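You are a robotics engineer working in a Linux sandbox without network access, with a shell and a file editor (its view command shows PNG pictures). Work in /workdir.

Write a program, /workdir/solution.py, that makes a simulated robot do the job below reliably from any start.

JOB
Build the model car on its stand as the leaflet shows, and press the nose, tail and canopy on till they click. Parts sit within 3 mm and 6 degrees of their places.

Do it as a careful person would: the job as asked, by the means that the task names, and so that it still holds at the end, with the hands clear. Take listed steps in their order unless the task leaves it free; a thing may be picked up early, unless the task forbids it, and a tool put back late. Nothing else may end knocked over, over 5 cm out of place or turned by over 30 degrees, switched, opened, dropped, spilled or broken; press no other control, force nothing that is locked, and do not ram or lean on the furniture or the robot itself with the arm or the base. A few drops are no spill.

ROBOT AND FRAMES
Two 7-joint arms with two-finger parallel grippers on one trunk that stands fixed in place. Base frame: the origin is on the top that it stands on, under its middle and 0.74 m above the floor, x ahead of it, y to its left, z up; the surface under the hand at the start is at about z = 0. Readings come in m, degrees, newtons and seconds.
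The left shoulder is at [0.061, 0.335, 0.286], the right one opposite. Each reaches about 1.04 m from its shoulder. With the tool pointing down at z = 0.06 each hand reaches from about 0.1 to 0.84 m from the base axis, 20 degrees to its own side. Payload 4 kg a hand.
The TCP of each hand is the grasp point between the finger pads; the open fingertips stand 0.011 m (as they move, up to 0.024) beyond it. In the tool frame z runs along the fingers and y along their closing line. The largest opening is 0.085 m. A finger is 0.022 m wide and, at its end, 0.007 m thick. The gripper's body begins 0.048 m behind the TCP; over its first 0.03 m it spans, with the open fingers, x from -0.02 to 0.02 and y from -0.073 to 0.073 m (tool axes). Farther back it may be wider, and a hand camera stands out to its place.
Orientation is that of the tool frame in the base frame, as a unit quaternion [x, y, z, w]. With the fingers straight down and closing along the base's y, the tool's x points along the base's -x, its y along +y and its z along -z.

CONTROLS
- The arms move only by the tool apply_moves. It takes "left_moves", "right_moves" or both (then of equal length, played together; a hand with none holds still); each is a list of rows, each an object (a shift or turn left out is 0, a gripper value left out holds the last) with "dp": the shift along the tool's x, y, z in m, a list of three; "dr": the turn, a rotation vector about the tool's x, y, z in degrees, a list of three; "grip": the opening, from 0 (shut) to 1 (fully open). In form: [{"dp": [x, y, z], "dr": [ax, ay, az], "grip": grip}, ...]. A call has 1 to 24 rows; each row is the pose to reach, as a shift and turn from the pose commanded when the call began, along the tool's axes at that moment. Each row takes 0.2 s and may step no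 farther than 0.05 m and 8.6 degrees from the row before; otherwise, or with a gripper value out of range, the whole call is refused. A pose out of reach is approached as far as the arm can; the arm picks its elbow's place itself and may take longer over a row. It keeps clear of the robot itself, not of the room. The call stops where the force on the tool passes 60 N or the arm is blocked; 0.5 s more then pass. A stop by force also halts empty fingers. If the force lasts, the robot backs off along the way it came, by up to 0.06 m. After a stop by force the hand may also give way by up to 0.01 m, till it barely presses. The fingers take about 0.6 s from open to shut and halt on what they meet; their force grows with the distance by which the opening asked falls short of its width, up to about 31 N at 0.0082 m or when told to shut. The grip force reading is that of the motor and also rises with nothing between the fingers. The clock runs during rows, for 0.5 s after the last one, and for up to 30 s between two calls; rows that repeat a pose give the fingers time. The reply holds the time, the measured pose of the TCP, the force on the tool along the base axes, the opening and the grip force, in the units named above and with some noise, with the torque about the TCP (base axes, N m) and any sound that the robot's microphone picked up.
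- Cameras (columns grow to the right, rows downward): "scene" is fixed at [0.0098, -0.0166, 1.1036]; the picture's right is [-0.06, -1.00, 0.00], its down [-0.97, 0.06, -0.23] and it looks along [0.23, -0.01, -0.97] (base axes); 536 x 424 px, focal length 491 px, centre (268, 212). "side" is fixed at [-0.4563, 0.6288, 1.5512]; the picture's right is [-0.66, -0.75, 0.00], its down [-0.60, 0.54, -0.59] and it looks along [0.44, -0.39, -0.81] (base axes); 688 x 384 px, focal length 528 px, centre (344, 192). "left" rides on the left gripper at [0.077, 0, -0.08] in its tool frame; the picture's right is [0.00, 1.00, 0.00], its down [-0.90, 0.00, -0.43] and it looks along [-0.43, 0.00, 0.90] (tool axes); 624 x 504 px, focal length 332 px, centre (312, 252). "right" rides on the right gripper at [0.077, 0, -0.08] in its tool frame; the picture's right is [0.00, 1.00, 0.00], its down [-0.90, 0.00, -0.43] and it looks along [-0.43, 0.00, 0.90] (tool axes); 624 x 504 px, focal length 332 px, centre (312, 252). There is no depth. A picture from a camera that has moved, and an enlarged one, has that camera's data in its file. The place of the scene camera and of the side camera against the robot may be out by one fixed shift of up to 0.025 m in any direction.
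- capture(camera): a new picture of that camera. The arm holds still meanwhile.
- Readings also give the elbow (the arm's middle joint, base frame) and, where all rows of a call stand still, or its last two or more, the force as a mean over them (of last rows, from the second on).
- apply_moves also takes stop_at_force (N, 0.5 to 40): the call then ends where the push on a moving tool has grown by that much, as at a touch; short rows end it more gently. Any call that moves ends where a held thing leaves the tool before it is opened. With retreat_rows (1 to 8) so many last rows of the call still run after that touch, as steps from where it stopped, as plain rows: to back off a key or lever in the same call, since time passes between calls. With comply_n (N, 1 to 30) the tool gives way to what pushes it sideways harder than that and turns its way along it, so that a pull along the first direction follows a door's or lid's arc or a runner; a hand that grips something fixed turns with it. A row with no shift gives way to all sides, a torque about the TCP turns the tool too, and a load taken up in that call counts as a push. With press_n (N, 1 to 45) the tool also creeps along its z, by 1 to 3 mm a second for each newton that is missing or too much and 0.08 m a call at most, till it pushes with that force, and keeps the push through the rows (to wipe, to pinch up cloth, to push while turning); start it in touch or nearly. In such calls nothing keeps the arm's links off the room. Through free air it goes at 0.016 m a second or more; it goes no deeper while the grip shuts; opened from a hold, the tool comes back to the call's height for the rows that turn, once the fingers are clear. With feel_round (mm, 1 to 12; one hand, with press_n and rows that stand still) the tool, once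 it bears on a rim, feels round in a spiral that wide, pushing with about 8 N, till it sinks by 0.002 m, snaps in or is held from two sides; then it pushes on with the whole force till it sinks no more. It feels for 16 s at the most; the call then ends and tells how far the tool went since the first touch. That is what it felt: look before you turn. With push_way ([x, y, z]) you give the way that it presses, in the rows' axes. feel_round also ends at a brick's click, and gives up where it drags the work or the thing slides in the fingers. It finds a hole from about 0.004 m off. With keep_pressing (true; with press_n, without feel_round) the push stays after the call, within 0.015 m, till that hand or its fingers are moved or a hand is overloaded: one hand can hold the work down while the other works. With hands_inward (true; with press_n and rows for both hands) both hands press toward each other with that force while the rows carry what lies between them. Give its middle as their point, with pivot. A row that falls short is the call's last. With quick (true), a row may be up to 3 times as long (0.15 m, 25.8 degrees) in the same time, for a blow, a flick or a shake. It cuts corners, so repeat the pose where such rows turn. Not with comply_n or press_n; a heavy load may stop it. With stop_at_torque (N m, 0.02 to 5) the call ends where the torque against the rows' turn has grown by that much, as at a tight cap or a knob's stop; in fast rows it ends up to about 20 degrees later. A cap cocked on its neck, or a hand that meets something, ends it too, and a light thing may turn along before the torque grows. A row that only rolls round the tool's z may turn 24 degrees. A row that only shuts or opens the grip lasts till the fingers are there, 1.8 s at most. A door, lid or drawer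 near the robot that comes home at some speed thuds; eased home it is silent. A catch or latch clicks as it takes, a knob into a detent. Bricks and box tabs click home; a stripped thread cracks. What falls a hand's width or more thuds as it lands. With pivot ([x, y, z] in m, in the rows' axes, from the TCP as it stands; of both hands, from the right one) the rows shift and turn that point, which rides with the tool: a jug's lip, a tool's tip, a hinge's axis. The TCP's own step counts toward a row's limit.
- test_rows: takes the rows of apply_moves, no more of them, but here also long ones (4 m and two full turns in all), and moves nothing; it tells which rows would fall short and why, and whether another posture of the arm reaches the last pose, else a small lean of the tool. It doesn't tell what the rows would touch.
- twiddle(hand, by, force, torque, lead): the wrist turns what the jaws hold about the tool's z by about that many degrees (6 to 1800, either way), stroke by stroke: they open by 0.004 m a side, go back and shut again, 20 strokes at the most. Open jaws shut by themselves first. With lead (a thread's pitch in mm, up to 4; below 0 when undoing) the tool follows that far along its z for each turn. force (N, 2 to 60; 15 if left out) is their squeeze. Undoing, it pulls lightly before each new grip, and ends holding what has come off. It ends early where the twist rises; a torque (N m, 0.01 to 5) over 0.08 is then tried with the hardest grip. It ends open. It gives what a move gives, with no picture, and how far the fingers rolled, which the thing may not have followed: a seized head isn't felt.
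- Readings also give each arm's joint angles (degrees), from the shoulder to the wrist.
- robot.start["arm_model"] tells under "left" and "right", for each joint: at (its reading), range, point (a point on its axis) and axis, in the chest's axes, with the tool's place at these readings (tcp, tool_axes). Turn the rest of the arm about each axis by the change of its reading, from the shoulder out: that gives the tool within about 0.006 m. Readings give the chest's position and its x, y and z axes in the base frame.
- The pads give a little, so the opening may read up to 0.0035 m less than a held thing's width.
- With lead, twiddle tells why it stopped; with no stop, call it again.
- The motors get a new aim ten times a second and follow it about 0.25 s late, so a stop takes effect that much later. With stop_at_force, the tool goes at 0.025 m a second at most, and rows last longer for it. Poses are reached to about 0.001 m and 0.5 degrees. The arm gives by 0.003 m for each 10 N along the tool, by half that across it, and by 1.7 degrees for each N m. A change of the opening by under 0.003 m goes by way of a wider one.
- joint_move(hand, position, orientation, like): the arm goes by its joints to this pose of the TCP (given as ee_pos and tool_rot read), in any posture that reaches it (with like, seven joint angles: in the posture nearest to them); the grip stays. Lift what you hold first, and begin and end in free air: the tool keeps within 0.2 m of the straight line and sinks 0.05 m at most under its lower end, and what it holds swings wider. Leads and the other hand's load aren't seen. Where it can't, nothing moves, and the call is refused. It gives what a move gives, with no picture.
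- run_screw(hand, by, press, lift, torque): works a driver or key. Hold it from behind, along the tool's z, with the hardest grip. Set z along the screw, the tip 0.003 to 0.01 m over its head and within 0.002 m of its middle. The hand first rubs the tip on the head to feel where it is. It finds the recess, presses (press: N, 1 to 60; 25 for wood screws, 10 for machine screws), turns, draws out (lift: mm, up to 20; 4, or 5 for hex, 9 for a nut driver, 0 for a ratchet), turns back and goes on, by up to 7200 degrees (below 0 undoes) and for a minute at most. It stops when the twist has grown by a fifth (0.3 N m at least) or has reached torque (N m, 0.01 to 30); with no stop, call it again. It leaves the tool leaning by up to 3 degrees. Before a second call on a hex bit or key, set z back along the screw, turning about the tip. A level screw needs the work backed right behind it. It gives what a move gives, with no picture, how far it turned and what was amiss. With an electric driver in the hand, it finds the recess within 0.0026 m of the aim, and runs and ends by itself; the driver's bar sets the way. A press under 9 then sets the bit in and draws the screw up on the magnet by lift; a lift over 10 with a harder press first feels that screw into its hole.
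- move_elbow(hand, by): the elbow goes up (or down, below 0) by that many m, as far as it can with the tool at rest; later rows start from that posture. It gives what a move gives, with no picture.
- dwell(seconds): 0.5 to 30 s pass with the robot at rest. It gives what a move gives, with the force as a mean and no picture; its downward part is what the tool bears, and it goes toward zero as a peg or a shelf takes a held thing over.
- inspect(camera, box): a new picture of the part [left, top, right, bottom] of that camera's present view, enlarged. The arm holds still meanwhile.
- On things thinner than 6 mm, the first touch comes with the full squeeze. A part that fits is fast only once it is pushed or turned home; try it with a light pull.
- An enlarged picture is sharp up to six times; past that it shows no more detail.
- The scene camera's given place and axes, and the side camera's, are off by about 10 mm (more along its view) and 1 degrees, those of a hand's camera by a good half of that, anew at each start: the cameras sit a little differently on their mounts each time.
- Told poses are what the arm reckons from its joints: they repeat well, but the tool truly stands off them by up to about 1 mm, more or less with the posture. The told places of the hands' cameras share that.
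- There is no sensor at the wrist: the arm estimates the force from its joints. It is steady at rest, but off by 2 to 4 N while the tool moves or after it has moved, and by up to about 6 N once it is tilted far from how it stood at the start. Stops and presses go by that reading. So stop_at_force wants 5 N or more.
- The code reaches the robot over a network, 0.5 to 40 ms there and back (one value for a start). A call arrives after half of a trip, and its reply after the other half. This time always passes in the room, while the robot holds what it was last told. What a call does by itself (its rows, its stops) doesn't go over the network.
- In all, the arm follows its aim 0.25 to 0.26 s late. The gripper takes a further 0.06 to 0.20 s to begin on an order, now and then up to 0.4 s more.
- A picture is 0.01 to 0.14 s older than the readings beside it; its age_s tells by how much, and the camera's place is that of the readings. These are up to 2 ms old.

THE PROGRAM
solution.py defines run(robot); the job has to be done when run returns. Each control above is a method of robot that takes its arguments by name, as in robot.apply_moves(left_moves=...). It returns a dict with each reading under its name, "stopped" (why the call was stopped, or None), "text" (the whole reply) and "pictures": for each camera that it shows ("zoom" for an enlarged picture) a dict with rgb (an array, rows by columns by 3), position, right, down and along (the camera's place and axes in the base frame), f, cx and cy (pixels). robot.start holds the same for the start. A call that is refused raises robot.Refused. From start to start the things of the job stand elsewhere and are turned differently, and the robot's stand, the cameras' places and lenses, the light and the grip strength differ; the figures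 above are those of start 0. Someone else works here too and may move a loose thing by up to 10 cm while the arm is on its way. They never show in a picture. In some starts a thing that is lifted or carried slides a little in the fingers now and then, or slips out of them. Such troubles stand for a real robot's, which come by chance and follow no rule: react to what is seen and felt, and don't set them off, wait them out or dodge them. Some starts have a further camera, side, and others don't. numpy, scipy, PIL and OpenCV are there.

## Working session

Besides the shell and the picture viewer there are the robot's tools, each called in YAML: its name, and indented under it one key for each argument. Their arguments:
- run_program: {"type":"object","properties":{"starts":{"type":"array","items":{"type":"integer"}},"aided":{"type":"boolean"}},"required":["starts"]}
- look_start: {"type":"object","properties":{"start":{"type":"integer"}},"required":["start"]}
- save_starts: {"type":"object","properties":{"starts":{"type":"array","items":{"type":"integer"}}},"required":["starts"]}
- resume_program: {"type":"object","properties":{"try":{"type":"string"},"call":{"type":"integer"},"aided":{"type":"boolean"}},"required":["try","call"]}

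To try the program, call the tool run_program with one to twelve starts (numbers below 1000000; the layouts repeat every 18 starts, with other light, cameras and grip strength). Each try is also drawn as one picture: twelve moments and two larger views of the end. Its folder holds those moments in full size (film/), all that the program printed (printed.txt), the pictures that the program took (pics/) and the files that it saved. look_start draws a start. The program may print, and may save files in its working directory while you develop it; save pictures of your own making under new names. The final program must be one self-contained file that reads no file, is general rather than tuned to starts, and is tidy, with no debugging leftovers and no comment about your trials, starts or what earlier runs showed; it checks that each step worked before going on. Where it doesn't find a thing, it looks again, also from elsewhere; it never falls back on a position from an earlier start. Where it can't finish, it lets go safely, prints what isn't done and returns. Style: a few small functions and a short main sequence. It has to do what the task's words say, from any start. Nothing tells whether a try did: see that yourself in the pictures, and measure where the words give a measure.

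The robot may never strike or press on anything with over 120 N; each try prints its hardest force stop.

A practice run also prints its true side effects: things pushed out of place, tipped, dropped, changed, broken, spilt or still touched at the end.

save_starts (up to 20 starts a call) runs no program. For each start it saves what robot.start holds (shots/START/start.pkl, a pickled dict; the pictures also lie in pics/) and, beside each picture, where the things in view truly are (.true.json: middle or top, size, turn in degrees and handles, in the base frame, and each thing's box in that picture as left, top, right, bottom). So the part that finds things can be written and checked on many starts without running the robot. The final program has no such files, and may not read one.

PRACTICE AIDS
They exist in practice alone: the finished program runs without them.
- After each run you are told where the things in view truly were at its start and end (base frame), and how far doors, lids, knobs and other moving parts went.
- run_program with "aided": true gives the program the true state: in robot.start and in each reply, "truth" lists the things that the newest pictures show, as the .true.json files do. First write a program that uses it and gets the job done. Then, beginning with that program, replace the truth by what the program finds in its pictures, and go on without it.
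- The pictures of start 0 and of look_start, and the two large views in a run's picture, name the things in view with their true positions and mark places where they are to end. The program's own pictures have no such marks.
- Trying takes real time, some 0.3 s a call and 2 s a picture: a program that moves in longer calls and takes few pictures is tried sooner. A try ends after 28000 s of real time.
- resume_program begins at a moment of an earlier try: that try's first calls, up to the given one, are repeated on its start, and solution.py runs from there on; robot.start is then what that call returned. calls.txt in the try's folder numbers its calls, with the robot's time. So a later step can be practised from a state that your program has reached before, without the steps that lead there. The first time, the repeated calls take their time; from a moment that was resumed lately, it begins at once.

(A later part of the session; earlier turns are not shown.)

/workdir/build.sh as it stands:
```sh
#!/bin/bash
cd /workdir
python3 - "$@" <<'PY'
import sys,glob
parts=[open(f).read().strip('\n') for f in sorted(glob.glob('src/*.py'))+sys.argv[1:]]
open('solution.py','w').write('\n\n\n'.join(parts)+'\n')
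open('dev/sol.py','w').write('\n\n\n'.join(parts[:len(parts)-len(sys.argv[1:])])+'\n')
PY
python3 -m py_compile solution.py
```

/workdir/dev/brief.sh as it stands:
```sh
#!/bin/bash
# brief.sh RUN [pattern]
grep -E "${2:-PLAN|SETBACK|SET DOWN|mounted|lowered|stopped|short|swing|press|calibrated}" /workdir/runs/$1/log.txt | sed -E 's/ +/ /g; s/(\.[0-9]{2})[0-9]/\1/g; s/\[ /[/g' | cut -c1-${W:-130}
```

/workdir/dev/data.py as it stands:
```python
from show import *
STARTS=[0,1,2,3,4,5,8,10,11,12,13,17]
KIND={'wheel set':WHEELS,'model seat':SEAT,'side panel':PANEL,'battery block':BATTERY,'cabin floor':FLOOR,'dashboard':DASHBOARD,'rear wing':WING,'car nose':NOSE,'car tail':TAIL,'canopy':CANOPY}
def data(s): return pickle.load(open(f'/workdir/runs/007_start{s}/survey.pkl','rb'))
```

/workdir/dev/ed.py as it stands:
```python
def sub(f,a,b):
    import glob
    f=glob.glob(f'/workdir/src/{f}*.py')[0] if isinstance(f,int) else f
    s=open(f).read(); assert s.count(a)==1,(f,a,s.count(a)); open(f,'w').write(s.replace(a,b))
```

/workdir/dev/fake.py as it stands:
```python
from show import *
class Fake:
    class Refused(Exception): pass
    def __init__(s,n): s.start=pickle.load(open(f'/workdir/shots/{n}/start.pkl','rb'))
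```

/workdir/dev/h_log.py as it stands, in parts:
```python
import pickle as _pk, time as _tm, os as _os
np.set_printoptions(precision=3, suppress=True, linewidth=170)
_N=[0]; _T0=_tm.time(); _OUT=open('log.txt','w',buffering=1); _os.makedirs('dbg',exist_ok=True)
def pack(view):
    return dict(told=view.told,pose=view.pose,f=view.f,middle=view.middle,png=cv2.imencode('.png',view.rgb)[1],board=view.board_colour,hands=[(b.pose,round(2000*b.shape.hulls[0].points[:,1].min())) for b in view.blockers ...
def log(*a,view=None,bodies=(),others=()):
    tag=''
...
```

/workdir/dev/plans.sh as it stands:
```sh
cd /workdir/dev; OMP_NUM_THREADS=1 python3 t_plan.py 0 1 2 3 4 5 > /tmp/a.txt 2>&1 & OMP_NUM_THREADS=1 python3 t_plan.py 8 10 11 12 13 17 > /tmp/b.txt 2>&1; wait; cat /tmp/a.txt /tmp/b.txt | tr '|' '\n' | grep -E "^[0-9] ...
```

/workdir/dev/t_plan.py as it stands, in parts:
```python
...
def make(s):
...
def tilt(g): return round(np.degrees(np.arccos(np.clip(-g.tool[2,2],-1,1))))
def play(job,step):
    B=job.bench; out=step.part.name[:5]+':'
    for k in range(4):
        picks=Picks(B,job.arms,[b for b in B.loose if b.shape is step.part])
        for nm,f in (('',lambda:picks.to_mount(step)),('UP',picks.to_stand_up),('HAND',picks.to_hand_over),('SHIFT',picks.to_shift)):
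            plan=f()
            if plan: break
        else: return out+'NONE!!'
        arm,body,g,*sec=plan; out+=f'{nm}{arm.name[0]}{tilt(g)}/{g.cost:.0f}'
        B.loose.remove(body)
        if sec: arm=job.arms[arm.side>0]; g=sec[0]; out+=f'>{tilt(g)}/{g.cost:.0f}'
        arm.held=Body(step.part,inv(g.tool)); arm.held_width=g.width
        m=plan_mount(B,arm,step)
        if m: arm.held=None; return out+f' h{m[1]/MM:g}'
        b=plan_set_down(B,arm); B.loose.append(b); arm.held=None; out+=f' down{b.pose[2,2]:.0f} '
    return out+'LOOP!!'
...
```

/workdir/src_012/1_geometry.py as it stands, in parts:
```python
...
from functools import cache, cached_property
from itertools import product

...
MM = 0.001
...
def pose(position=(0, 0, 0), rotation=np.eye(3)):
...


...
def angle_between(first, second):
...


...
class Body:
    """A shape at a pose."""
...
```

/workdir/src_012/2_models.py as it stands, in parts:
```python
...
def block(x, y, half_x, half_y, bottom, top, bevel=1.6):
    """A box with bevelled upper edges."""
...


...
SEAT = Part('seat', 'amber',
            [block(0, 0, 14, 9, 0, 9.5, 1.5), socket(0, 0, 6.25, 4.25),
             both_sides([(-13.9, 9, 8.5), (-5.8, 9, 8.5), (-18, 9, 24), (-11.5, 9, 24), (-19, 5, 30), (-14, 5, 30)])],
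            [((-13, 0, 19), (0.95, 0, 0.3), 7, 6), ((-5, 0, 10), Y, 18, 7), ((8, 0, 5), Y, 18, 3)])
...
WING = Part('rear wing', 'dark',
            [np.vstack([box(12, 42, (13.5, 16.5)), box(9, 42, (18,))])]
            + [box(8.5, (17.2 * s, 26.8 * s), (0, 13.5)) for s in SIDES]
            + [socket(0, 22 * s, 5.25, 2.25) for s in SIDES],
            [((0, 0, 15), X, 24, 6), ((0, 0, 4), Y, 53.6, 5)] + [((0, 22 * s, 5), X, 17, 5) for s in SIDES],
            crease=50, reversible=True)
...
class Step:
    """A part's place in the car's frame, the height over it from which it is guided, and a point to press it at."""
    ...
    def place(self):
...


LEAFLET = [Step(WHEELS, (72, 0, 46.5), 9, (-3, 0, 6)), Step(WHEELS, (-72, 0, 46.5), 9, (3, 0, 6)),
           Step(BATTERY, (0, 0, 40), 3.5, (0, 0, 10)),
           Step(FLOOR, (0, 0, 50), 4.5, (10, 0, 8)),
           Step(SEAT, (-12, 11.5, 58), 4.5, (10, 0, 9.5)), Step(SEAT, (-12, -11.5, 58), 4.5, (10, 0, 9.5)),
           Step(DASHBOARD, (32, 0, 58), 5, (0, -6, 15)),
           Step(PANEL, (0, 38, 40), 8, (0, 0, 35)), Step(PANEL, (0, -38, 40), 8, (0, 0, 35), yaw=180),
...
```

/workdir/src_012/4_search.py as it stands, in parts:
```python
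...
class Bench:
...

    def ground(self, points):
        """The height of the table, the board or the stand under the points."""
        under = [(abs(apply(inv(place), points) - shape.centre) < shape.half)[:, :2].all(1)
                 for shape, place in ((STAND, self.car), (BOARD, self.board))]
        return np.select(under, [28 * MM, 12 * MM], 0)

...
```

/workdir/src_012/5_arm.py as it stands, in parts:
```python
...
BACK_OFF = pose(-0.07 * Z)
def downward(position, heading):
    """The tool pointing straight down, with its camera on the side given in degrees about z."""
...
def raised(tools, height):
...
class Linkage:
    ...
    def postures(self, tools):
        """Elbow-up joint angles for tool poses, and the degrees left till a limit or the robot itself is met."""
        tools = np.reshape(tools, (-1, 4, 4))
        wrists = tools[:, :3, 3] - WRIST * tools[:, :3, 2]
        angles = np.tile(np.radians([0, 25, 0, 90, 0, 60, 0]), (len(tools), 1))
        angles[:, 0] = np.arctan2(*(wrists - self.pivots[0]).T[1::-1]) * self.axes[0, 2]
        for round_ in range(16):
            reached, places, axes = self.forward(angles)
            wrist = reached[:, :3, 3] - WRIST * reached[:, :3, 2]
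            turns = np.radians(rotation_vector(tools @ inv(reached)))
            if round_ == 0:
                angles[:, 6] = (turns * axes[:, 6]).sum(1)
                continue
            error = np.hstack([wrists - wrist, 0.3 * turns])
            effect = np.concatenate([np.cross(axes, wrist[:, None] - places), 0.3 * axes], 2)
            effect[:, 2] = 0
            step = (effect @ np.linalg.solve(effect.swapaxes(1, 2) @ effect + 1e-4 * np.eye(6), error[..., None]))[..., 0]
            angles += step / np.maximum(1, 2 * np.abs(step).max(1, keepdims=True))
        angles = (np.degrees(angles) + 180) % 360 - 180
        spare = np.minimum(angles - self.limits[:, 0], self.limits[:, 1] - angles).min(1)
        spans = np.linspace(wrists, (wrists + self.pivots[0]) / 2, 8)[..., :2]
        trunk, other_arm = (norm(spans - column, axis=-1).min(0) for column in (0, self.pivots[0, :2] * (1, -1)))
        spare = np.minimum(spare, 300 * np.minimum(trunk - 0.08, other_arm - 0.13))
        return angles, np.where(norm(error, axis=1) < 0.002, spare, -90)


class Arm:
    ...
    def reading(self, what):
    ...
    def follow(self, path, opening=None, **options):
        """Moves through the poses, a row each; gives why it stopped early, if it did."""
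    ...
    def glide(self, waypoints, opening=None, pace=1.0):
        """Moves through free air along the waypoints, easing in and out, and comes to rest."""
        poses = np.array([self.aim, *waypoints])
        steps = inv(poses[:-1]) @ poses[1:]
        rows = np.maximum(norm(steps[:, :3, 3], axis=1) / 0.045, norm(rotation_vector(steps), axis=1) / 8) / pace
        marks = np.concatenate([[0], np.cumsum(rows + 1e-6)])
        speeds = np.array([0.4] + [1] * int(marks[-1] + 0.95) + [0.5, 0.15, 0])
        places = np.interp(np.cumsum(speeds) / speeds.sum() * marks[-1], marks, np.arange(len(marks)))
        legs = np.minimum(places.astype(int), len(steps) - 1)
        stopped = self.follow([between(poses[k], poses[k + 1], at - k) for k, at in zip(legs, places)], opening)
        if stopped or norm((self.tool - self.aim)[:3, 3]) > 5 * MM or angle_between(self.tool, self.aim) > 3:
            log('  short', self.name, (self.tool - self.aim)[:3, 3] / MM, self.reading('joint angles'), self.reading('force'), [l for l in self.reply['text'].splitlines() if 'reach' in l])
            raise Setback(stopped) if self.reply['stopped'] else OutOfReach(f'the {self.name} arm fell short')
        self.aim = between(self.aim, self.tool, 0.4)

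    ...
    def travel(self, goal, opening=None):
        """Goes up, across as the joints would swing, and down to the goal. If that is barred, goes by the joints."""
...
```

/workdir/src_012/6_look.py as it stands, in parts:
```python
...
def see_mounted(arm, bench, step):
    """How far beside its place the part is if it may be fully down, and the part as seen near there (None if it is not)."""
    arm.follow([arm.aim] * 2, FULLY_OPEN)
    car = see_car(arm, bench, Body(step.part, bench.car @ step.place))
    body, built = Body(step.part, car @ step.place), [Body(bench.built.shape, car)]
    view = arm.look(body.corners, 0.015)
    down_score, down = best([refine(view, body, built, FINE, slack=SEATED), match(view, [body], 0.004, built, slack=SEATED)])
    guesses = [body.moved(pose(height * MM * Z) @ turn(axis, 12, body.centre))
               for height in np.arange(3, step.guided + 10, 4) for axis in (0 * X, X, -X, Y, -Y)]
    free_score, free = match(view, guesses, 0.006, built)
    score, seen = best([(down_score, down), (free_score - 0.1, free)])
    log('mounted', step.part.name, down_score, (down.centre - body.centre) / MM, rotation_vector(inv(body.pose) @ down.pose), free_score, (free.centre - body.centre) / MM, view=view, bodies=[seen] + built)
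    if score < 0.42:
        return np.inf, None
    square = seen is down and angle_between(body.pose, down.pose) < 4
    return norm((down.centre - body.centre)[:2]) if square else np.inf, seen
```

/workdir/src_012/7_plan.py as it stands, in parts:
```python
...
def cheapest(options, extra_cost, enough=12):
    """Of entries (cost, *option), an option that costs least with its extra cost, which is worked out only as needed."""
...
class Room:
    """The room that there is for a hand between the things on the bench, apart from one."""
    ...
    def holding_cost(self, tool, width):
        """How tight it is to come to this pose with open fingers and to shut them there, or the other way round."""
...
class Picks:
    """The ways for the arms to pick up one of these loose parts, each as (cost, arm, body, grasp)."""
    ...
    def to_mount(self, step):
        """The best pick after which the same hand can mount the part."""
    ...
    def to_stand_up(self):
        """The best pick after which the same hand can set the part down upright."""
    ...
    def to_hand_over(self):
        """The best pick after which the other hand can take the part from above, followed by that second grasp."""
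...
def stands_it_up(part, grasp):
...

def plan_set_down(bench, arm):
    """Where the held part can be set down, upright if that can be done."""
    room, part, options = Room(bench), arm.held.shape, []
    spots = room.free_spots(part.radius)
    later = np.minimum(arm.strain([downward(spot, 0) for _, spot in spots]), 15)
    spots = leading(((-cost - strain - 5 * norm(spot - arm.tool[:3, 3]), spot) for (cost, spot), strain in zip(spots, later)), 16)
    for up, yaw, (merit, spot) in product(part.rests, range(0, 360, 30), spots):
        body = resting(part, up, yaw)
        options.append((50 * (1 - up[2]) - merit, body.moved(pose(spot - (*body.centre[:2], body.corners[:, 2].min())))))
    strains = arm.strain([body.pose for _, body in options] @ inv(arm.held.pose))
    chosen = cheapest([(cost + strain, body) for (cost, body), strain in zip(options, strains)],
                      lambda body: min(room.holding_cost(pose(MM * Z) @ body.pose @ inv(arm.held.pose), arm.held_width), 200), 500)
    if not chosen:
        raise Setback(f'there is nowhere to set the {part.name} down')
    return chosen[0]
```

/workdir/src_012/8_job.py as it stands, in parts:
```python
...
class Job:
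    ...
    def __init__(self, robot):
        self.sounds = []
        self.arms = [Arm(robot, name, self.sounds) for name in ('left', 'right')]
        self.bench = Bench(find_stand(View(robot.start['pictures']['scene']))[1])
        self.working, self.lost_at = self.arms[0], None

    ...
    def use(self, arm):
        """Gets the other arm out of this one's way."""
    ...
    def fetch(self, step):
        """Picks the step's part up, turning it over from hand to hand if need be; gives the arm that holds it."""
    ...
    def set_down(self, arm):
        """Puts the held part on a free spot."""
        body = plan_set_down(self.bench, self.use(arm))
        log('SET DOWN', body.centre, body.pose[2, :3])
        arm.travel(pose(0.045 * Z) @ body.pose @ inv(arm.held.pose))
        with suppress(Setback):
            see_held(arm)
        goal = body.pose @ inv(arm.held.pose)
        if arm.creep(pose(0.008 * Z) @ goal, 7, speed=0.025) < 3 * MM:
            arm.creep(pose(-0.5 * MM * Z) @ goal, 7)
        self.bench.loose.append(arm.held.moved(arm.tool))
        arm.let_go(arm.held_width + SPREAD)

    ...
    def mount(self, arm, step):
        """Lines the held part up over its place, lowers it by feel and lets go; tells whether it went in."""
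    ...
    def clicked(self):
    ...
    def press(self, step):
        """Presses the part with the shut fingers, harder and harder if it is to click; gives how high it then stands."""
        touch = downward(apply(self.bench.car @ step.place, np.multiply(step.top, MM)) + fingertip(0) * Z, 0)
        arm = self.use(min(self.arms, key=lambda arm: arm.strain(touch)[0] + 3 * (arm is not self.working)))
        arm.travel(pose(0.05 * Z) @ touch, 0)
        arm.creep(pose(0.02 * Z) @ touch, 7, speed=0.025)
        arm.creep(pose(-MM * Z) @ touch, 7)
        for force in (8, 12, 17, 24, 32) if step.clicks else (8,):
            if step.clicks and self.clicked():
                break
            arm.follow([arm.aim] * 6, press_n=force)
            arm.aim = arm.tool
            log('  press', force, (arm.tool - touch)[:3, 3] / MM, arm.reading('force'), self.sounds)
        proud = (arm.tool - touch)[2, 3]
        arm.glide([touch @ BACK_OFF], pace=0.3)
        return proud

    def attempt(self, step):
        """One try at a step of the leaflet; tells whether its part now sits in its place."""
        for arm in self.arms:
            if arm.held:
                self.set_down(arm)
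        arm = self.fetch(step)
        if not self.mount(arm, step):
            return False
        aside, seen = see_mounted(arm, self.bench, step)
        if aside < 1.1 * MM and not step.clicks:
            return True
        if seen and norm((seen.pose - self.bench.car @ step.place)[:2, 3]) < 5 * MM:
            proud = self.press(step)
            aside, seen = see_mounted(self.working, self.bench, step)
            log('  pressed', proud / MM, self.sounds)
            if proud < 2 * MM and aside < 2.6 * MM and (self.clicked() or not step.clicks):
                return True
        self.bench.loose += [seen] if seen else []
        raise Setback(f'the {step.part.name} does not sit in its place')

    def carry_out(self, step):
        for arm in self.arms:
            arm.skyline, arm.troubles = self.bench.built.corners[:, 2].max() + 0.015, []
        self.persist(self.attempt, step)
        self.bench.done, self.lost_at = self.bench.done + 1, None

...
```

```bash
cd /workdir && ls runs/012_start13; head -c 600 runs/012_start13/calls.txt; W=170 dev/brief.sh 012_start3 "mounted|found|car far"; W=60 dev/brief.sh 012_start3 "\] car |held" | awk '{printf "%s:%s ", $3, $4}'
```

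```text
calls.txt
dbg
film
film.png
log.txt
pics
printed.txt
solution.py
1 5.7 s apply_moves
2 6.8 s apply_moves
3 12.2 s apply_moves
4 13.3 s apply_moves
5 13.3 s inspect
6 15.0 s capture
7 16.9 s apply_moves
8 16.9 s inspect
9 19.6 s apply_moves
10 19.6 s inspect
11 22.6 s apply_moves
12 22.6 s inspect
13 27.4 s apply_moves
14 27.4 s inspect
15 30.9 s apply_moves
16 30.9 s inspect
17 36.1 s apply_moves
18 36.1 s capture
19 36.1 s inspect
20 39.9 s inspect
21 46.3 s inspect
22 53.9 s inspect
23 60.6 s inspect
24 61.9 s inspect
25 65.4 s apply_moves
26 65.5 s capture
27 65.5 s inspect
28 66.2 s inspect
29 69.3 s apply_moves
30 73.1 s apply_moves
31 73.1 s inspect
3 36 [008] found tail 0.68 [0.34 -0.21 0.03] [0. 0. 1.]
 44 [009] found canopy 0.85 [0.21 -0.27 0.02] [0. -0. 1.]
 56 [010] found side panel 0.77 [0.15 -0.05 0.01] [0. 0. 1.]
 60 [011] found seat 0.84 [0.14 0.03 0.01] [0. -0. 1.]
 70 [013] found nose 0.48 [0.36 -0.42 0.02] [-0. -0. 1.]
 74 [014] found seat 0.17 [0.53 -0.30 0.00] [-0.38 0.68 -0.61]
 78 [015] found rear wing 0.76 [0.45 -0.32 0.02] [0.1 0.01 0.99]
 108 [023] found battery block 0.55 [0.35 0.17 0.01] [0. -0. 1.]
 116 [024] found side panel 0.71 [0.46 0.12 0.03 ] [-0. 0. -1.]
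 120 [025] found seat 0.77 [0.14 0.27 0.01] [0. -0. 1.]
 122 [026] found dashboard 0.19 [0.35 0.30 0.03] [0. 1. -0.]
 123 [027] found dashboard 0.73 [0.13 0.19 0.01 ] [0. -0. 1.]
 131 [029] found wheel set 0.83 [0.34 0.34 0.02] [0. -0. 1.]
 132 [030] found wheel set 0.87 [0.15 0.37 0.01] [0. 0. 1.]
 135 [031] found cabin floor 0.90 [0.26 0.35 0.02 ] [0. 0. 1.]
 165 [039] mounted wheel set 0.81 [0.55 0.25 0.04] [-0.09 -0. 0.10] 0.84 [0.40 0.23 -0.26]
 198 [047] mounted wheel set 0.87 [-0.19 -0.36 0.13 ] [-0.17 0. -0.04 ] 0.89 [-0.11 -0.37 0.24]
 235 [055] mounted battery block 0.82 [-0.01 0.11 0.26] [0.00 0.13 -0.31] 0.63 [-0.16 -1.95 4.58]
 269 [063] mounted cabin floor 0.86 [-0.11 -0.00 0.12 ] [-0.02 0.00 -0.07] 0.90 [-0.11 0.30 0.58]
 285 [066] found seat 0.84 [0.13 0.13 0.01] [0. -0. 1.]
 319 [074] mounted seat 0.96 [-0.07 -0.64 0.12] [-0.02 -0.06 0.05] 0.96 [-0.04 -0.23 1.00]
 391 [085] mounted seat 0.91 [-0.77 -0.77 0.11] [-0.05 -0.07 -0.30] 0.90 [-0.05 -0.51 0.94]
 428 [093] mounted dashboard 0.82 [-0.25 -0.78 0.06] [-0.00 -0.00 0.43] 0.77 [-0.86 3.42 5.13]
 470 [101] mounted side panel 0.95 [-0.11 -0.48 0.06] [0.01 -0.00 0.05] 0.93 [0.06 0.30 1.65]
 516 [110] mounted side panel 0.94 [0.21 0.36 0.11] [0.11 -0.03 0.05] 0.95 [0.10 0.20 0.57]
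 543 [113] found nose 0.70 [0.36 -0.42 0.02] [0.11 -0.12 0.98]
 583 [121] mounted nose 0.51 [0.04 1.01 -0.10] [0.00 0.04 -0.05] 0.58 [1.12 0.37 2.98]
 596 [123] mounted nose 0.86 [-0.04 0.34 -0.03] [0.06 -0.02 0.13] 0.86 [-0.04 0.32 -0.04]
 630 [131] mounted tail 0.40 [0.37 1.00 0.01] [-0.01 0.01 0.19] 0.81 [-0.14 0.72 2.02]
 643 [133] mounted tail 0.80 [0.12 0.68 0.28] [-0.04 0.04 -0.11] 0.83 [0.31 0.65 0.82]
 678 [141] mounted canopy 0.52 [0.39 0.55 0.13] [0.02 -0. 0.43] 0.91 [0.18 0.13 1.49]
 689 [143] mounted canopy 0.88 [0.18 -0.04 0.32] [-0.11 -0.01 0.34] 0.89 [0.26 -0.05 0.55]
 723 [151] mounted rear wing 0.92 [-0.13 1.02 0.04] [0.00 0.00 -0.05 ] 0.93 [0.14 0.96 0.77]
held:0.97 held:0.89 car:0.78 held:0.86 car:0.76 car:0.8 held:0.97 held:0.97 car:0.65 held:0.89 car:0.73 car:0.66 held:0.89 held:0.85 car:0.63 held:0.88 car:0.64 car:0.60 held:0.86 held:0.94 car:0.62 held:0.83 car:0.64 car:0.69 held:0.98 held:0.97 car:0.66 held:0.97 car:0.69 car:0.65 held:0.96 held:0.95 held:0.89 held:0.86 car:0.62 held:0.81 car:0.59 car:0.65 held:0.81 held:0.76 car:0.52 held:0.80 car:0.55 car:0.55 held:0.86 held:0.98 car:0.52 held:0.94 car:0.50 car:0.56 held:0.89 held:0.89 car:0.50 held:0.93 car:0.49 car:0.50 held:0.82 held:0.81 car:0.54 held:0.81 car:0.61 car:0.57 car:0.54 held:0.86 held:0.84 car:0.55 held:0.88 car:0.41 car:0.47 car:0.56 held:0.95 held:0.92 car:0.68 held:0.93 car:0.68 car:0.71 car:0.77 held:1.0 held:0.95 car:0.61 held:0.97 car:0.68 car:0.64 
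```

```bash
cd /workdir && PYTHONPATH=dev python3 - <<'E'
from ed import sub
sub(2,"Step(WING, (-93, 0, 75)","Step(WING, (-94, 0, 75)")
sub(2,"block(-43, 22 * s, 5, 2, 34.8, 41.4, 1.2)","block(-43.8, 22 * s, 5, 2, 34.8, 41.4, 1.2)")
sub(5,"spare = np.minimum(spare, 300 * np.minimum(trunk - 0.08, other_arm - 0.13))","spare = np.min([spare, 300 * (trunk - 0.08), 300 * (other_arm - 0.13), angles[:, 3] - 20], axis=0)")
E
./build.sh dev/h_log.py; cd dev; cat > /tmp/t1.py <<'E'
import sys; sys.path.insert(0,'/workdir/dev')
from t_plan import *
for s in (0,17,10,5,2,11):
    job=make(s); B=job.bench
    for st in LEAFLET[:4]: play(job,st); B.done+=1
    for b in B.loose:
        if b.shape is SEAT and b.pose[2,2]<0.5:
            print(s,b.centre,'z axis',b.pose[:3,2],'x axis',b.pose[:3,0])
            room=Room(B,b)
            for g in SEAT.grasps:
                T=b.pose@g.tool
                if T[2,2]<-0.3 and stands_it_up(SEAT,g):
                    c=room.holding_cost(T,g.width)
                    if c<np.inf:
                        out=[]
                        for arm in job.arms:
                            low=np.array([T,T@BACK_OFF]); a,sp=arm.linkage.postures([low,raised(low,0.17)])
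                            out+= [arm.name[0],sp.round(0), a[sp.argmin()].round(0)]
                        print('   ',tilt(g),round(g.cost,1),round(T[2,2],2),round(c,1),*out)
E
OMP_NUM_THREADS=1 python3 /tmp/t1.py | cut -c1-220 | sed -E 's/ +/ /g' | awk '/axis/{n=0} n++<7'
```

```text
0 [ 0.167 -0.194 0.009] z axis [-0.916 0.402 -0. ] x axis [ 0.402 0.916 -0. ]
 48 4.6 -0.71 1.6 l [-15. -6. -15. -6.] [105. 58. 0. 90. 56. 58. 39.] r [-6. 0. -2. 4.] [131. 55. 0. 151. 72. 30. -36.]
 48 4.6 -0.71 1.6 l [-15. -6. -15. -6.] [ 105. 58. 0. 90. 56. 58. -141.] r [ -6. -11. -2. -2.] [139. 40. 0. 145. 37. 41. 176.]
 48 6.4 -0.71 0.9 l [-15. -6. -15. -6.] [105. 58. 0. 90. 56. 58. 39.] r [-6. 1. -2. 4.] [132. 54. 0. 151. 70. 30. -35.]
 48 6.4 -0.71 0.9 l [-15. -6. -15. -6.] [ 105. 58. 0. 90. 56. 58. -141.] r [ -6. -12. -2. -2.] [139. 39. 0. 144. 37. 42. 177.]
 62 3.4 -0.87 1.1 l [-19. -22. -19. -22.] [101. 45. 0. 90. 38. 54. 60.] r [-16. -9. -4. -1.] [114. 46. 0. 161. 111. 27. -58.]
 62 4.4 -0.87 0.7 l [-19. -22. -19. -22.] [101. 45. 0. 90. 38. 54. 60.] r [-16. -9. -4. -1.] [115. 45. 0. 161. 109. 27. -56.]
17 [0.171 0.168 0.009] z axis [-0.919 0.394 -0. ] x axis [ 0.394 0.919 -0. ]
 48 4.6 -0.71 1.6 l [-8. -2. -4. 2.] [132. 56. 0. 153. 87. 35. -42.] r [-16. -7. -16. -7.] [104. 58. 0. 88. 48. 63. 36.]
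 48 4.6 -0.71 1.6 l [-8. -7. -4. 0.] [132. 56. 0. 153. 87. 35. 138.] r [-16. -7. -16. -7.] [ 104. 58. 0. 88. 48. 63. -144.]
 48 6.4 -0.71 0.9 l [-7. -2. -3. 2.] [132. 55. 0. 152. 86. 35. -41.] r [-16. -7. -16. -7.] [105. 58. 0. 88. 48. 63. 36.]
 48 6.4 -0.71 0.9 l [-8. -8. -3. 0.] [142. 40. 0. 147. 49. 40. 173.] r [-16. -7. -16. -7.] [ 105. 58. 0. 88. 48. 63. -144.]
 62 3.4 -0.87 1.1 l [-15. -9. -3. -1.] [112. 45. 0. 160. 116. 32. -49.] r [-18. -23. -18. -23.] [101. 45. 0. 90. 34. 59. 52.]
 62 4.4 -0.87 0.7 l [-15. -9. -3. -1.] [112. 44. 0. 160. 115. 32. -48.] r [-18. -23. -18. -23.] [101. 45. 0. 90. 34. 59. 52.]
10 [0.465 0.432 0.009] z axis [-0.141 0.99 -0. ] x axis [-0.99 -0.141 0. ]
10 [ 0.163 -0.051 0.014] z axis [-0.878 -0.449 0.164] x axis [0.146 0.075 0.986]
5 [0.373 0.339 0.009] z axis [ 0.128 0.992 -0. ] x axis [ 0.992 -0.128 -0. ]
2 [0.166 0.289 0.014] z axis [-0.961 -0.224 0.164] x axis [0.16 0.037 0.986]
11 [0.213 0.434 0.009] z axis [-0.137 0.991 -0. ] x axis [-0.991 -0.137 0. ]
 62 3.5 -0.87 1.1 l [16. 24. 23. 28.] [-55. 40. 0. 129. -19. 40. -7.] r [-90. -90. -90. -90.] [ 78. 87. 0. 5. 1. 116. 2.]
 62 5.0 -0.87 0.7 l [17. 24. 23. 28.] [-55. 40. 0. 128. -19. 41. -7.] r [-90. -90. -90. -90.] [ 78. 87. 0. 4. 1. 116. 2.]
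 62 6.8 -0.87 0.7 l [17. 24. 23. 29.] [-56. 40. 0. 128. -19. 41. -8.] r [-90. -90. -90. -90.] [ 78. 87. 0. 4. 1. 116. 2.]
```

```bash
cd /workdir && time dev/plans.sh
```

```text
bash: dev/plans.sh: Permission denied

real	0m0.000s
user	0m0.000s
sys	0m0.000s
```

```bash
cd /workdir && chmod +x dev/plans.sh && time dev/plans.sh
```

```text
0 11s wheel:l15/2 h7.5 | seat:NONE!! | side :HANDr150/4>30/1 down1 l0/1 h5.5 | canop:l15/8 h4 
1 5s wheel:l0/2 h6 | tail:UPl60/1 down1 l0/1 h6 | canop:r15/13 h4 
2 6s wheel:l0/2 h6 | cabin:UPl45/9 down1 l0/2 h0 | seat:HANDl120/4>18/1 h0 
3 6s wheel:l0/2 h6 | seat:UPl45/7 down1 l23/1 h0 
4 6s wheel:r15/2 h7.5 | side :UPr45/3 down1 r15/2 h6 | canop:r15/8 h4 
5 7s wheel:l0/2 h6 | seat:SHIFTl76/3 down0 UPl62/3 down1 l18/1 h0 
8 12s wheel:l0/2 h6 | side :UPl30/5 down1 l0/1 h5.5 | nose:UPr15/4 down1 l17/4 h0 
10 13s wheel:l0/2 h6 | seat:HANDr105/4>18/1 down1 r18/1 h0 | seat:SHIFTl76/6 down0 SHIFTl76/3 down0 SHIFTl76/3 down0 SHIFTl76/3 down0 LOOP!! | canop:UPr45/6 down1 r0/2 h4 
11 6s wheel:l0/2 h6 | seat:UPl62/4 down1 l18/1 h0 | canop:UPr45/6 down1 r0/2 h4 
12 6s wheel:l0/2 h6 | dashb:r30/10 h3.5 | side :HANDr90/3>15/3 down1 l0/1 h5.5 
13 6s wheel:l0/2 h6 | seat:UPl48/2 down1 r18/1 h0 | rear :HANDr180/3>45/1 down1 r0/1 h0
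17 5s wheel:l0/2 h6 | seat:NONE!! | side :HANDr90/3>0/2 down1 l0/1 h5.5 | canop:r15/13 h4 |
real	0m54.704s
user	1m40.888s
sys	0m0.793s
```

```bash
cd /workdir/dev; cat > /tmp/t1.py <<'E'
import sys; sys.path.insert(0,'/workdir/dev')
from t_plan import *
for s in (0,17):
    job=make(s); B=job.bench
    for st in LEAFLET[:4]: play(job,st); B.done+=1
    for b in B.loose:
        if b.shape is SEAT and b.pose[2,2]<0.5:
            print(s,b.centre,'z axis',b.pose[:3,2],'x axis',b.pose[:3,0], [(o.shape.name,o.centre) for o in B.loose if norm(o.centre-b.centre)<0.13])
            room=Room(B,b)
            for g in SEAT.grasps:
                T=b.pose@g.tool
                if T[2,2]<-0.9:
                    c=room.holding_cost(T,g.width)
                    if c<np.inf:
                        out=[]
                        for arm in job.arms:
                            low=np.array([T,T@BACK_OFF]); a,sp=arm.linkage.postures([low,raised(low,0.17)])
                            out+= [arm.name[0],sp.round(0), a[sp.argmin()].round(0)]
                        print('   ',tilt(g),round(g.cost,1),round(T[2,2],2),round(c,1),*out)
print(job.arms[0].linkage.limits.T, job.arms[0].linkage.pivots)
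E
OMP_NUM_THREADS=1 python3 /tmp/t1.py | cut -c1-260 | sed -E 's/ +/ /g' | awk '/axis/{n=0} /\[\[/{n=-20} n++<7'; cd ..; W=200 dev/brief.sh 010_start0 "reach|short|stopped" | head; W=200 dev/brief.sh 010_start4 "reach|short|stopped" | head
```

```text
0 [ 0.167 -0.194 0.009] z axis [-0.916 0.402 -0. ] x axis [ 0.402 0.916 -0. ] [('seat', array([ 0.167, -0.194, 0.009]))]
 76 3.3 -0.97 0.6 l [-3. -7. -3. -7.] [90. 42. 0. 88. 20. 50. 83.] r [-19. -12. -3. -2.] [ 84. 36. 0. 164. 143. 25. -56.]
 76 3.3 -0.97 0.6 l [-3. -7. -3. -7.] [ 90. 42. 0. 88. 20. 50. -97.] r [-19. -12. -3. -2.] [ 84. 36. 0. 164. 143. 25. 124.]
 76 4.3 -0.97 0.4 l [-4. -7. -4. -7.] [90. 41. 0. 88. 19. 51. 83.] r [-19. -12. -3. -2.] [ 84. 35. 0. 164. 141. 24. -54.]
 76 4.3 -0.97 0.4 l [-4. -7. -4. -7.] [ 90. 41. 0. 88. 19. 50. -97.] r [-19. -12. -3. -2.] [ 84. 35. 0. 164. 141. 24. 126.]
 76 5.4 -0.97 0.3 l [-4. -7. -4. -7.] [90. 41. 0. 88. 19. 51. 83.] r [-19. -12. -3. -2.] [ 85. 34. 0. 164. 139. 23. -53.]
 76 5.4 -0.97 0.3 l [-4. -7. -4. -7.] [ 90. 41. 0. 88. 19. 51. -97.] r [-19. -12. -3. -2.] [ 85. 34. 0. 164. 140. 24. 127.]
17 [0.171 0.168 0.009] z axis [-0.919 0.394 -0. ] x axis [ 0.394 0.919 -0. ] [('side panel', array([0.152, 0.08 , 0.008])), ('seat', array([0.171, 0.168, 0.009]))]
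 76 3.3 -0.97 0.6 l [-14. -9. 0. 0.] [ 84. 33. 0. 159. 136. 21. -36.] r [-3. -6. -3. -6.] [90. 40. 0. 93. 19. 51. 72.]
 76 3.3 -0.97 0.6 l [-14. -9. 0. 0.] [ 84. 33. 0. 159. 136. 21. 145.] r [-3. -6. -3. -6.] [ 90. 40. 0. 93. 19. 51. -108.]
 76 4.3 -0.97 0.4 l [-14. -9. 0. -0.] [ 84. 33. 0. 159. 134. 21. -34.] r [-3. -6. -3. -6.] [90. 39. 0. 93. 19. 51. 72.]
 76 4.3 -0.97 0.4 l [-14. -9. 0. 0.] [ 84. 33. 0. 159. 134. 21. 146.] r [-3. -6. -3. -6.] [ 90. 39. 0. 93. 19. 51. -108.]
 76 5.4 -0.97 0.3 l [-14. -8. 0. -0.] [ 84. 32. 0. 159. 133. 20. -32.] r [-3. -6. -3. -6.] [90. 39. 0. 93. 19. 51. 72.]
 76 5.4 -0.97 0.3 l [-14. -8. 0. -0.] [ 84. 32. 0. 159. 133. 20. 148.] r [-3. -6. -3. -6.] [ 90. 39. 0. 93. 19. 51. -108.]
[[-175. -126. -175. 2. -170. -112. -165.]
 [ 175. 126. 175. 145. 170. 112. 165.]] [[0.06 0.33 0.158]
 [0.061 0.335 0.286]
 [0.146 0.323 0.478]
 [0.225 0.299 0.672]
 [0.373 0.16 0.628]
 [0.451 0.091 0.606]
 [0.451 0.091 0.438]]
 242 stopped right stopped in row 6 (right hand): the force on the tool changed by as much as was asked; the commanded pose now lies on the row's line, as far along as t [1.5 0.3 -1.9] [0.31 -0.06 0.0
 389 stopped left stopped in row 6 (left hand): the force on the tool changed by as much as was asked; the commanded pose now lies on the row's line, as far along as th [0. -0.6 -0.2] [0.26 -0.09 0.09
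 409 stopped left stopped in row 5 (left hand): the force on the tool changed by as much as was asked; the commanded pose now lies on the row's line, as far along as th [-1.1 -0.4 0.8] [0.26 -0.09 0.0
 421 stopped left stopped in row 4 (left hand): the force on the tool changed by as much as was asked; the commanded pose now lies on the row's line, as far along as th [-0.7 -0.3 -0.5] [0.26 -0.09 0.
 432 stopped left stopped in row 5 (left hand): the force on the tool changed by as much as was asked; the commanded pose now lies on the row's line, as far along as th [-0.6 -1.1 0.4] [0.26 -0.09 0.0
 442 stopped left stopped in row 4 (left hand): the force on the tool changed by as much as was asked; the commanded pose now lies on the row's line, as far along as th [-0.9 -1.2 0. ] [0.26 -0.09 0.0
 476 stopped right stopped in row 4 (right hand): the force on the tool changed by as much as was asked; the commanded pose now lies on the row's line, as far along as t [-0.3 0.8 -1.3] [0.26 -0.09 0.
 488 stopped right stopped in row 4 (right hand): the force on the tool changed by as much as was asked; the commanded pose now lies on the row's line, as far along as t [0.7 -1. -1.7] [0.26 -0.09 0.0
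 501 stopped right stopped in row 4 (right hand): the force on the tool changed by as much as was asked; the commanded pose now lies on the row's line, as far along as t [0.1 0. -0.5] [0.26 -0.09 0.09
 513 stopped right stopped in row 4 (right hand): the force on the tool changed by as much as was asked; the commanded pose now lies on the row's line, as far along as t [-0.4 -1.2 -1.5] [0.26 -0.09 0
 113 stopped right stopped in row 22 (right hand): the held thing left the tool; the commanded pose is now the measured one [1.5 -0.7 -1. ] [0.38 0.08 0.16]
 247 stopped right stopped in row 6 (right hand): the force on the tool changed by as much as was asked; the commanded pose now lies on the row's line, as far along as t [-0.5 -0.5 -1.5] [0.31 -0.16 0
 314 stopped right stopped in row 6 (right hand): the force on the tool changed by as much as was asked; the commanded pose now lies on the row's line, as far along as t [0.1 0.6 0.6] [0.30 -0.22 0.09
 368 stopped right stopped in row 7 (right hand): the held thing left the tool; the commanded pose is now the measured one [1.4 0.2 -0.4] [0.14 -0.42 0.09]
 416 stopped right out of reach [0.9 1.4 -0.8] [0.24 0.09 0.06]
 416 short right [0. 0. 0.] [87.4 59.3 -9.4 84.2 50.1 81.8 27. ] [0.9 1.4 -0.8] time_s: 527.1 | left_ee_pos: [0.342, 0.339, 0.249] | left_tool_rot: [1.0, 0.0, 0.00, 0.0] | left_force: [-0.7, -1.9, 0.4
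 416 SETBACK out of reach
 417 stopped right out of reach [0.4 1.6 -0.9] [0.24 0.09 0.06]
 417 short right [0. 0. 0.] [87.4 59.4 -9.4 84.2 50.1 81.8 27. ] [0.4 1.6 -0.9] time_s: 527.8 | left_ee_pos: [0.342, 0.339, 0.249] | left_tool_rot: [1.0, 0.0, 0.00, 0.0] | left_force: [-0.7, -2.0, 0.5
 419 stopped right out of reach [0.2 1.1 -0.8] [0.24 0.09 0.08]
```

```bash
cd /workdir && PYTHONPATH=dev python3 - <<'E'
from ed import sub
sub(5,"""        trunk, other_arm = (norm(spans - column, axis=-1).min(0) for column in (0, self.pivots[0, :2] * (1, -1)))
        spare = np.min([spare, 300 * (trunk - 0.08), 300 * (other_arm - 0.13), angles[:, 3] - 20], axis=0)
""","""        room = 300 * np.minimum(norm(spans, axis=-1) - 0.08, norm(spans - self.pivots[0, :2] * (1, -1), axis=-1) - 0.13)
        spare = np.min([spare, angles[:, 3] - 20, room[0], np.maximum(room.min(0), 3)], axis=0)
""")
sub(5,"""        if stopped or norm((self.tool - self.aim)[:3, 3]) > 5 * MM or angle_between(self.tool, self.aim) > 3:
            log('  short', self.name, (self.tool - self.aim)[:3, 3] / MM, self.reading('joint angles'), self.reading('force'), [l for l in self.reply['text'].splitlines() if 'reach' in l])
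""","""        if stopped or norm((self.tool - self.aim)[:3, 3]) > 5 * MM or angle_between(self.tool, self.aim) > 3:
            log('  short', self.name, (self.tool - self.aim)[:3, 3] / MM, self.reading('joint angles'), self.reading('force'))
            self.aim = self.tool
""")
sub(8,"""        proud = (arm.tool - touch)[2, 3]
        arm.glide([touch @ BACK_OFF], pace=0.3)
""","""        proud = (arm.tool - touch)[2, 3]
        arm.follow([pose(rise * Z) @ arm.aim for rise in (0.005, 0.015, 0.025, 0.025, 0.025)])
        arm.aim = arm.tool
        arm.glide([touch @ BACK_OFF], pace=0.3)
""")
sub(8,'''        """One try at a step of the leaflet; tells whether its part now sits in its place."""
        for arm in self.arms:
            if arm.held:
                self.set_down(arm)
        arm = self.fetch(step)
        if not self.mount(arm, step):
            return False
        aside, seen = see_mounted(arm, self.bench, step)
        if aside < 1.1 * MM and not step.clicks:
            return True
        if seen and norm((seen.pose - self.bench.car @ step.place)[:2, 3]) < 5 * MM:
            proud = self.press(step)
            aside, seen = see_mounted(self.working, self.bench, step)
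            log('  pressed', proud / MM, self.sounds)
            if proud < 2 * MM and aside < 2.6 * MM and (self.clicked() or not step.clicks):
                return True
        self.bench.loose += [seen] if seen else []
''','''        """One try at a step of the leaflet; tells whether its part now sits in its place."""
        for arm in self.arms:
            if arm.held:
                self.set_down(arm)
        if self.put_on:
            self.working.travel(downward((self.bench.car @ step.place)[:3, 3] + 0.11 * Z, 0))
        else:
            self.put_on = self.mount(self.fetch(step), step)
        return self.put_on and self.make_sure(step)

    def make_sure(self, step):
        """Looks at the part that was put on, and presses it home if it is to click or may not be fully down."""
        down, seen = see_mounted(self.working, self.bench, step)
        if down and self.bench.in_place(seen, 1.1 * MM, 3) and not step.clicks:
            return True
        if self.bench.in_place(seen, 5 * MM, 20):
            proud = self.press(step)
            _, seen = see_mounted(self.working, self.bench, step)
            log('  pressed', proud / MM, self.sounds)
            if proud < 2 * MM and self.bench.in_place(seen, 2.6 * MM, 5) and (self.clicked() or not step.clicks):
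                return True
        self.put_on = False
        self.bench.loose += [seen] if seen else []
''')
sub(8,"self.working, self.lost_at = self.arms[0], None","self.working, self.lost_at, self.put_on = self.arms[0], None, False")
sub(8,"self.bench.done, self.lost_at = self.bench.done + 1, None","self.bench.done, self.lost_at, self.put_on = self.bench.done + 1, None, False")
sub(6,'''    """How far beside its place the part is if it may be fully down, and the part as seen near there (None if it is not)."""''','''    """Whether the part looks fully down in its place, and the part as seen near there (None if it is not)."""''')
sub(6,'''    if score < 0.42:
        return np.inf, None
    square = seen is down and angle_between(body.pose, down.pose) < 4
    return norm((down.centre - body.centre)[:2]) if square else np.inf, seen
''','''    return seen is down, seen if score > 0.42 else None
''')
sub(4,'''    def ground(self, points):''','''    def in_place(self, body, distance, degrees):
        """Whether the body is that near to the place of the present step, as seen from above."""
        wanted = Body(LEAFLET[self.done].part, self.car @ LEAFLET[self.done].place)
        return body and norm((body.centre - wanted.centre)[:2]) < distance and angle_between(body.pose, wanted.pose) < degrees

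    def ground(self, points):''')
sub(7,'''def plan_set_down(bench, arm):
    """Where the held part can be set down, upright if that can be done."""''','''def plan_set_down(bench, arms, arm):
    """Where the held part can be set down: upright if that can be done, and so that the next pick gets it further."""''')
sub(7,'''    chosen = cheapest([(cost + strain, body) for (cost, body), strain in zip(options, strains)],
                      lambda body: min(room.holding_cost(pose(MM * Z) @ body.pose @ inv(arm.held.pose), arm.held_width), 200), 500)
''','''    options = [(cost + strain, body) for (cost, body), strain in zip(options, strains)]

    def holding_cost(body):
        return room.holding_cost(pose(MM * Z) @ body.pose @ inv(arm.held.pose), arm.held_width)

    def leads_on(body):
        picks = Picks(bench, arms, [body])
        return picks.to_mount(LEAFLET[bench.done]) if body.pose[2, 2] > 0.9 else picks.to_stand_up() or picks.to_hand_over()

    roomy = (body for cost, body in sorted(options, key=lambda entry: entry[0]) if cost + holding_cost(body) < np.inf)
    chosen = list(islice(filter(leads_on, islice(roomy, 0, 90, 3)), 1))
    chosen = chosen or cheapest(options, lambda body: min(holding_cost(body), 200), 500)
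''')
sub(1,"from itertools import product","from itertools import islice, product")
sub(8,"plan_set_down(self.bench, self.use(arm))","plan_set_down(self.bench, self.arms, self.use(arm))")
sub('dev/t_plan.py',"plan_set_down(B,arm)","plan_set_down(B,job.arms,arm)")
E
./build.sh dev/h_log.py; dev/plans.sh
```

```text
0 12s wheel:l15/2 h7.5 | seat:UPl62/3 down1 l18/1 h0 | side :HANDr150/4>30/1 down1 l0/1 h5.5 | canop:l15/8 h4 
1 4s wheel:l0/2 h6 | canop:r15/13 h4 
2 6s wheel:l0/2 h6 | cabin:UPl45/9 down1 l0/2 h0 | seat:HANDl120/4>18/1 h0 
3 7s wheel:l0/2 h6 | seat:UPl45/7 down1 l23/1 h0 
4 7s wheel:r15/2 h7.5 | side :UPr45/3 down1 r15/2 h6 | canop:r15/8 h4 
5 8s wheel:l0/2 h6 | seat:SHIFTl76/3 down0 UPl62/3 down1 l18/1 h0 
8 12s wheel:l0/2 h6 | side :UPl30/5 down1 l0/1 h5.5 | nose:UPr15/4 down1 l17/4 h0 
10 10s wheel:l0/2 h6 | seat:HANDr105/4>18/1 down1 r18/1 h0 | seat:SHIFTl76/6 down0 UPl62/4 down1 l18/1 h0 | canop:UPr45/6 down1 r0/2 h4 
11 7s wheel:l0/2 h6 | seat:UPl62/4 down1 l18/1 h0 | canop:UPr45/6 down1 r0/2 h4 
12 8s wheel:l0/2 h6 | dashb:r30/10 h3.5 | side :HANDr90/3>15/3 down1 l0/1 h5.5 
13 7s wheel:l0/2 h6 | seat:UPl48/2 down1 r18/1 h0 | rear :HANDr180/3>45/1 down1 r0/1 h0
17 7s wheel:l0/2 h6 | seat:UPr62/3 down1 r18/1 h0 | side :HANDr90/3>0/2 down1 l0/1 h5.5 | canop:r15/13 h4 |
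```

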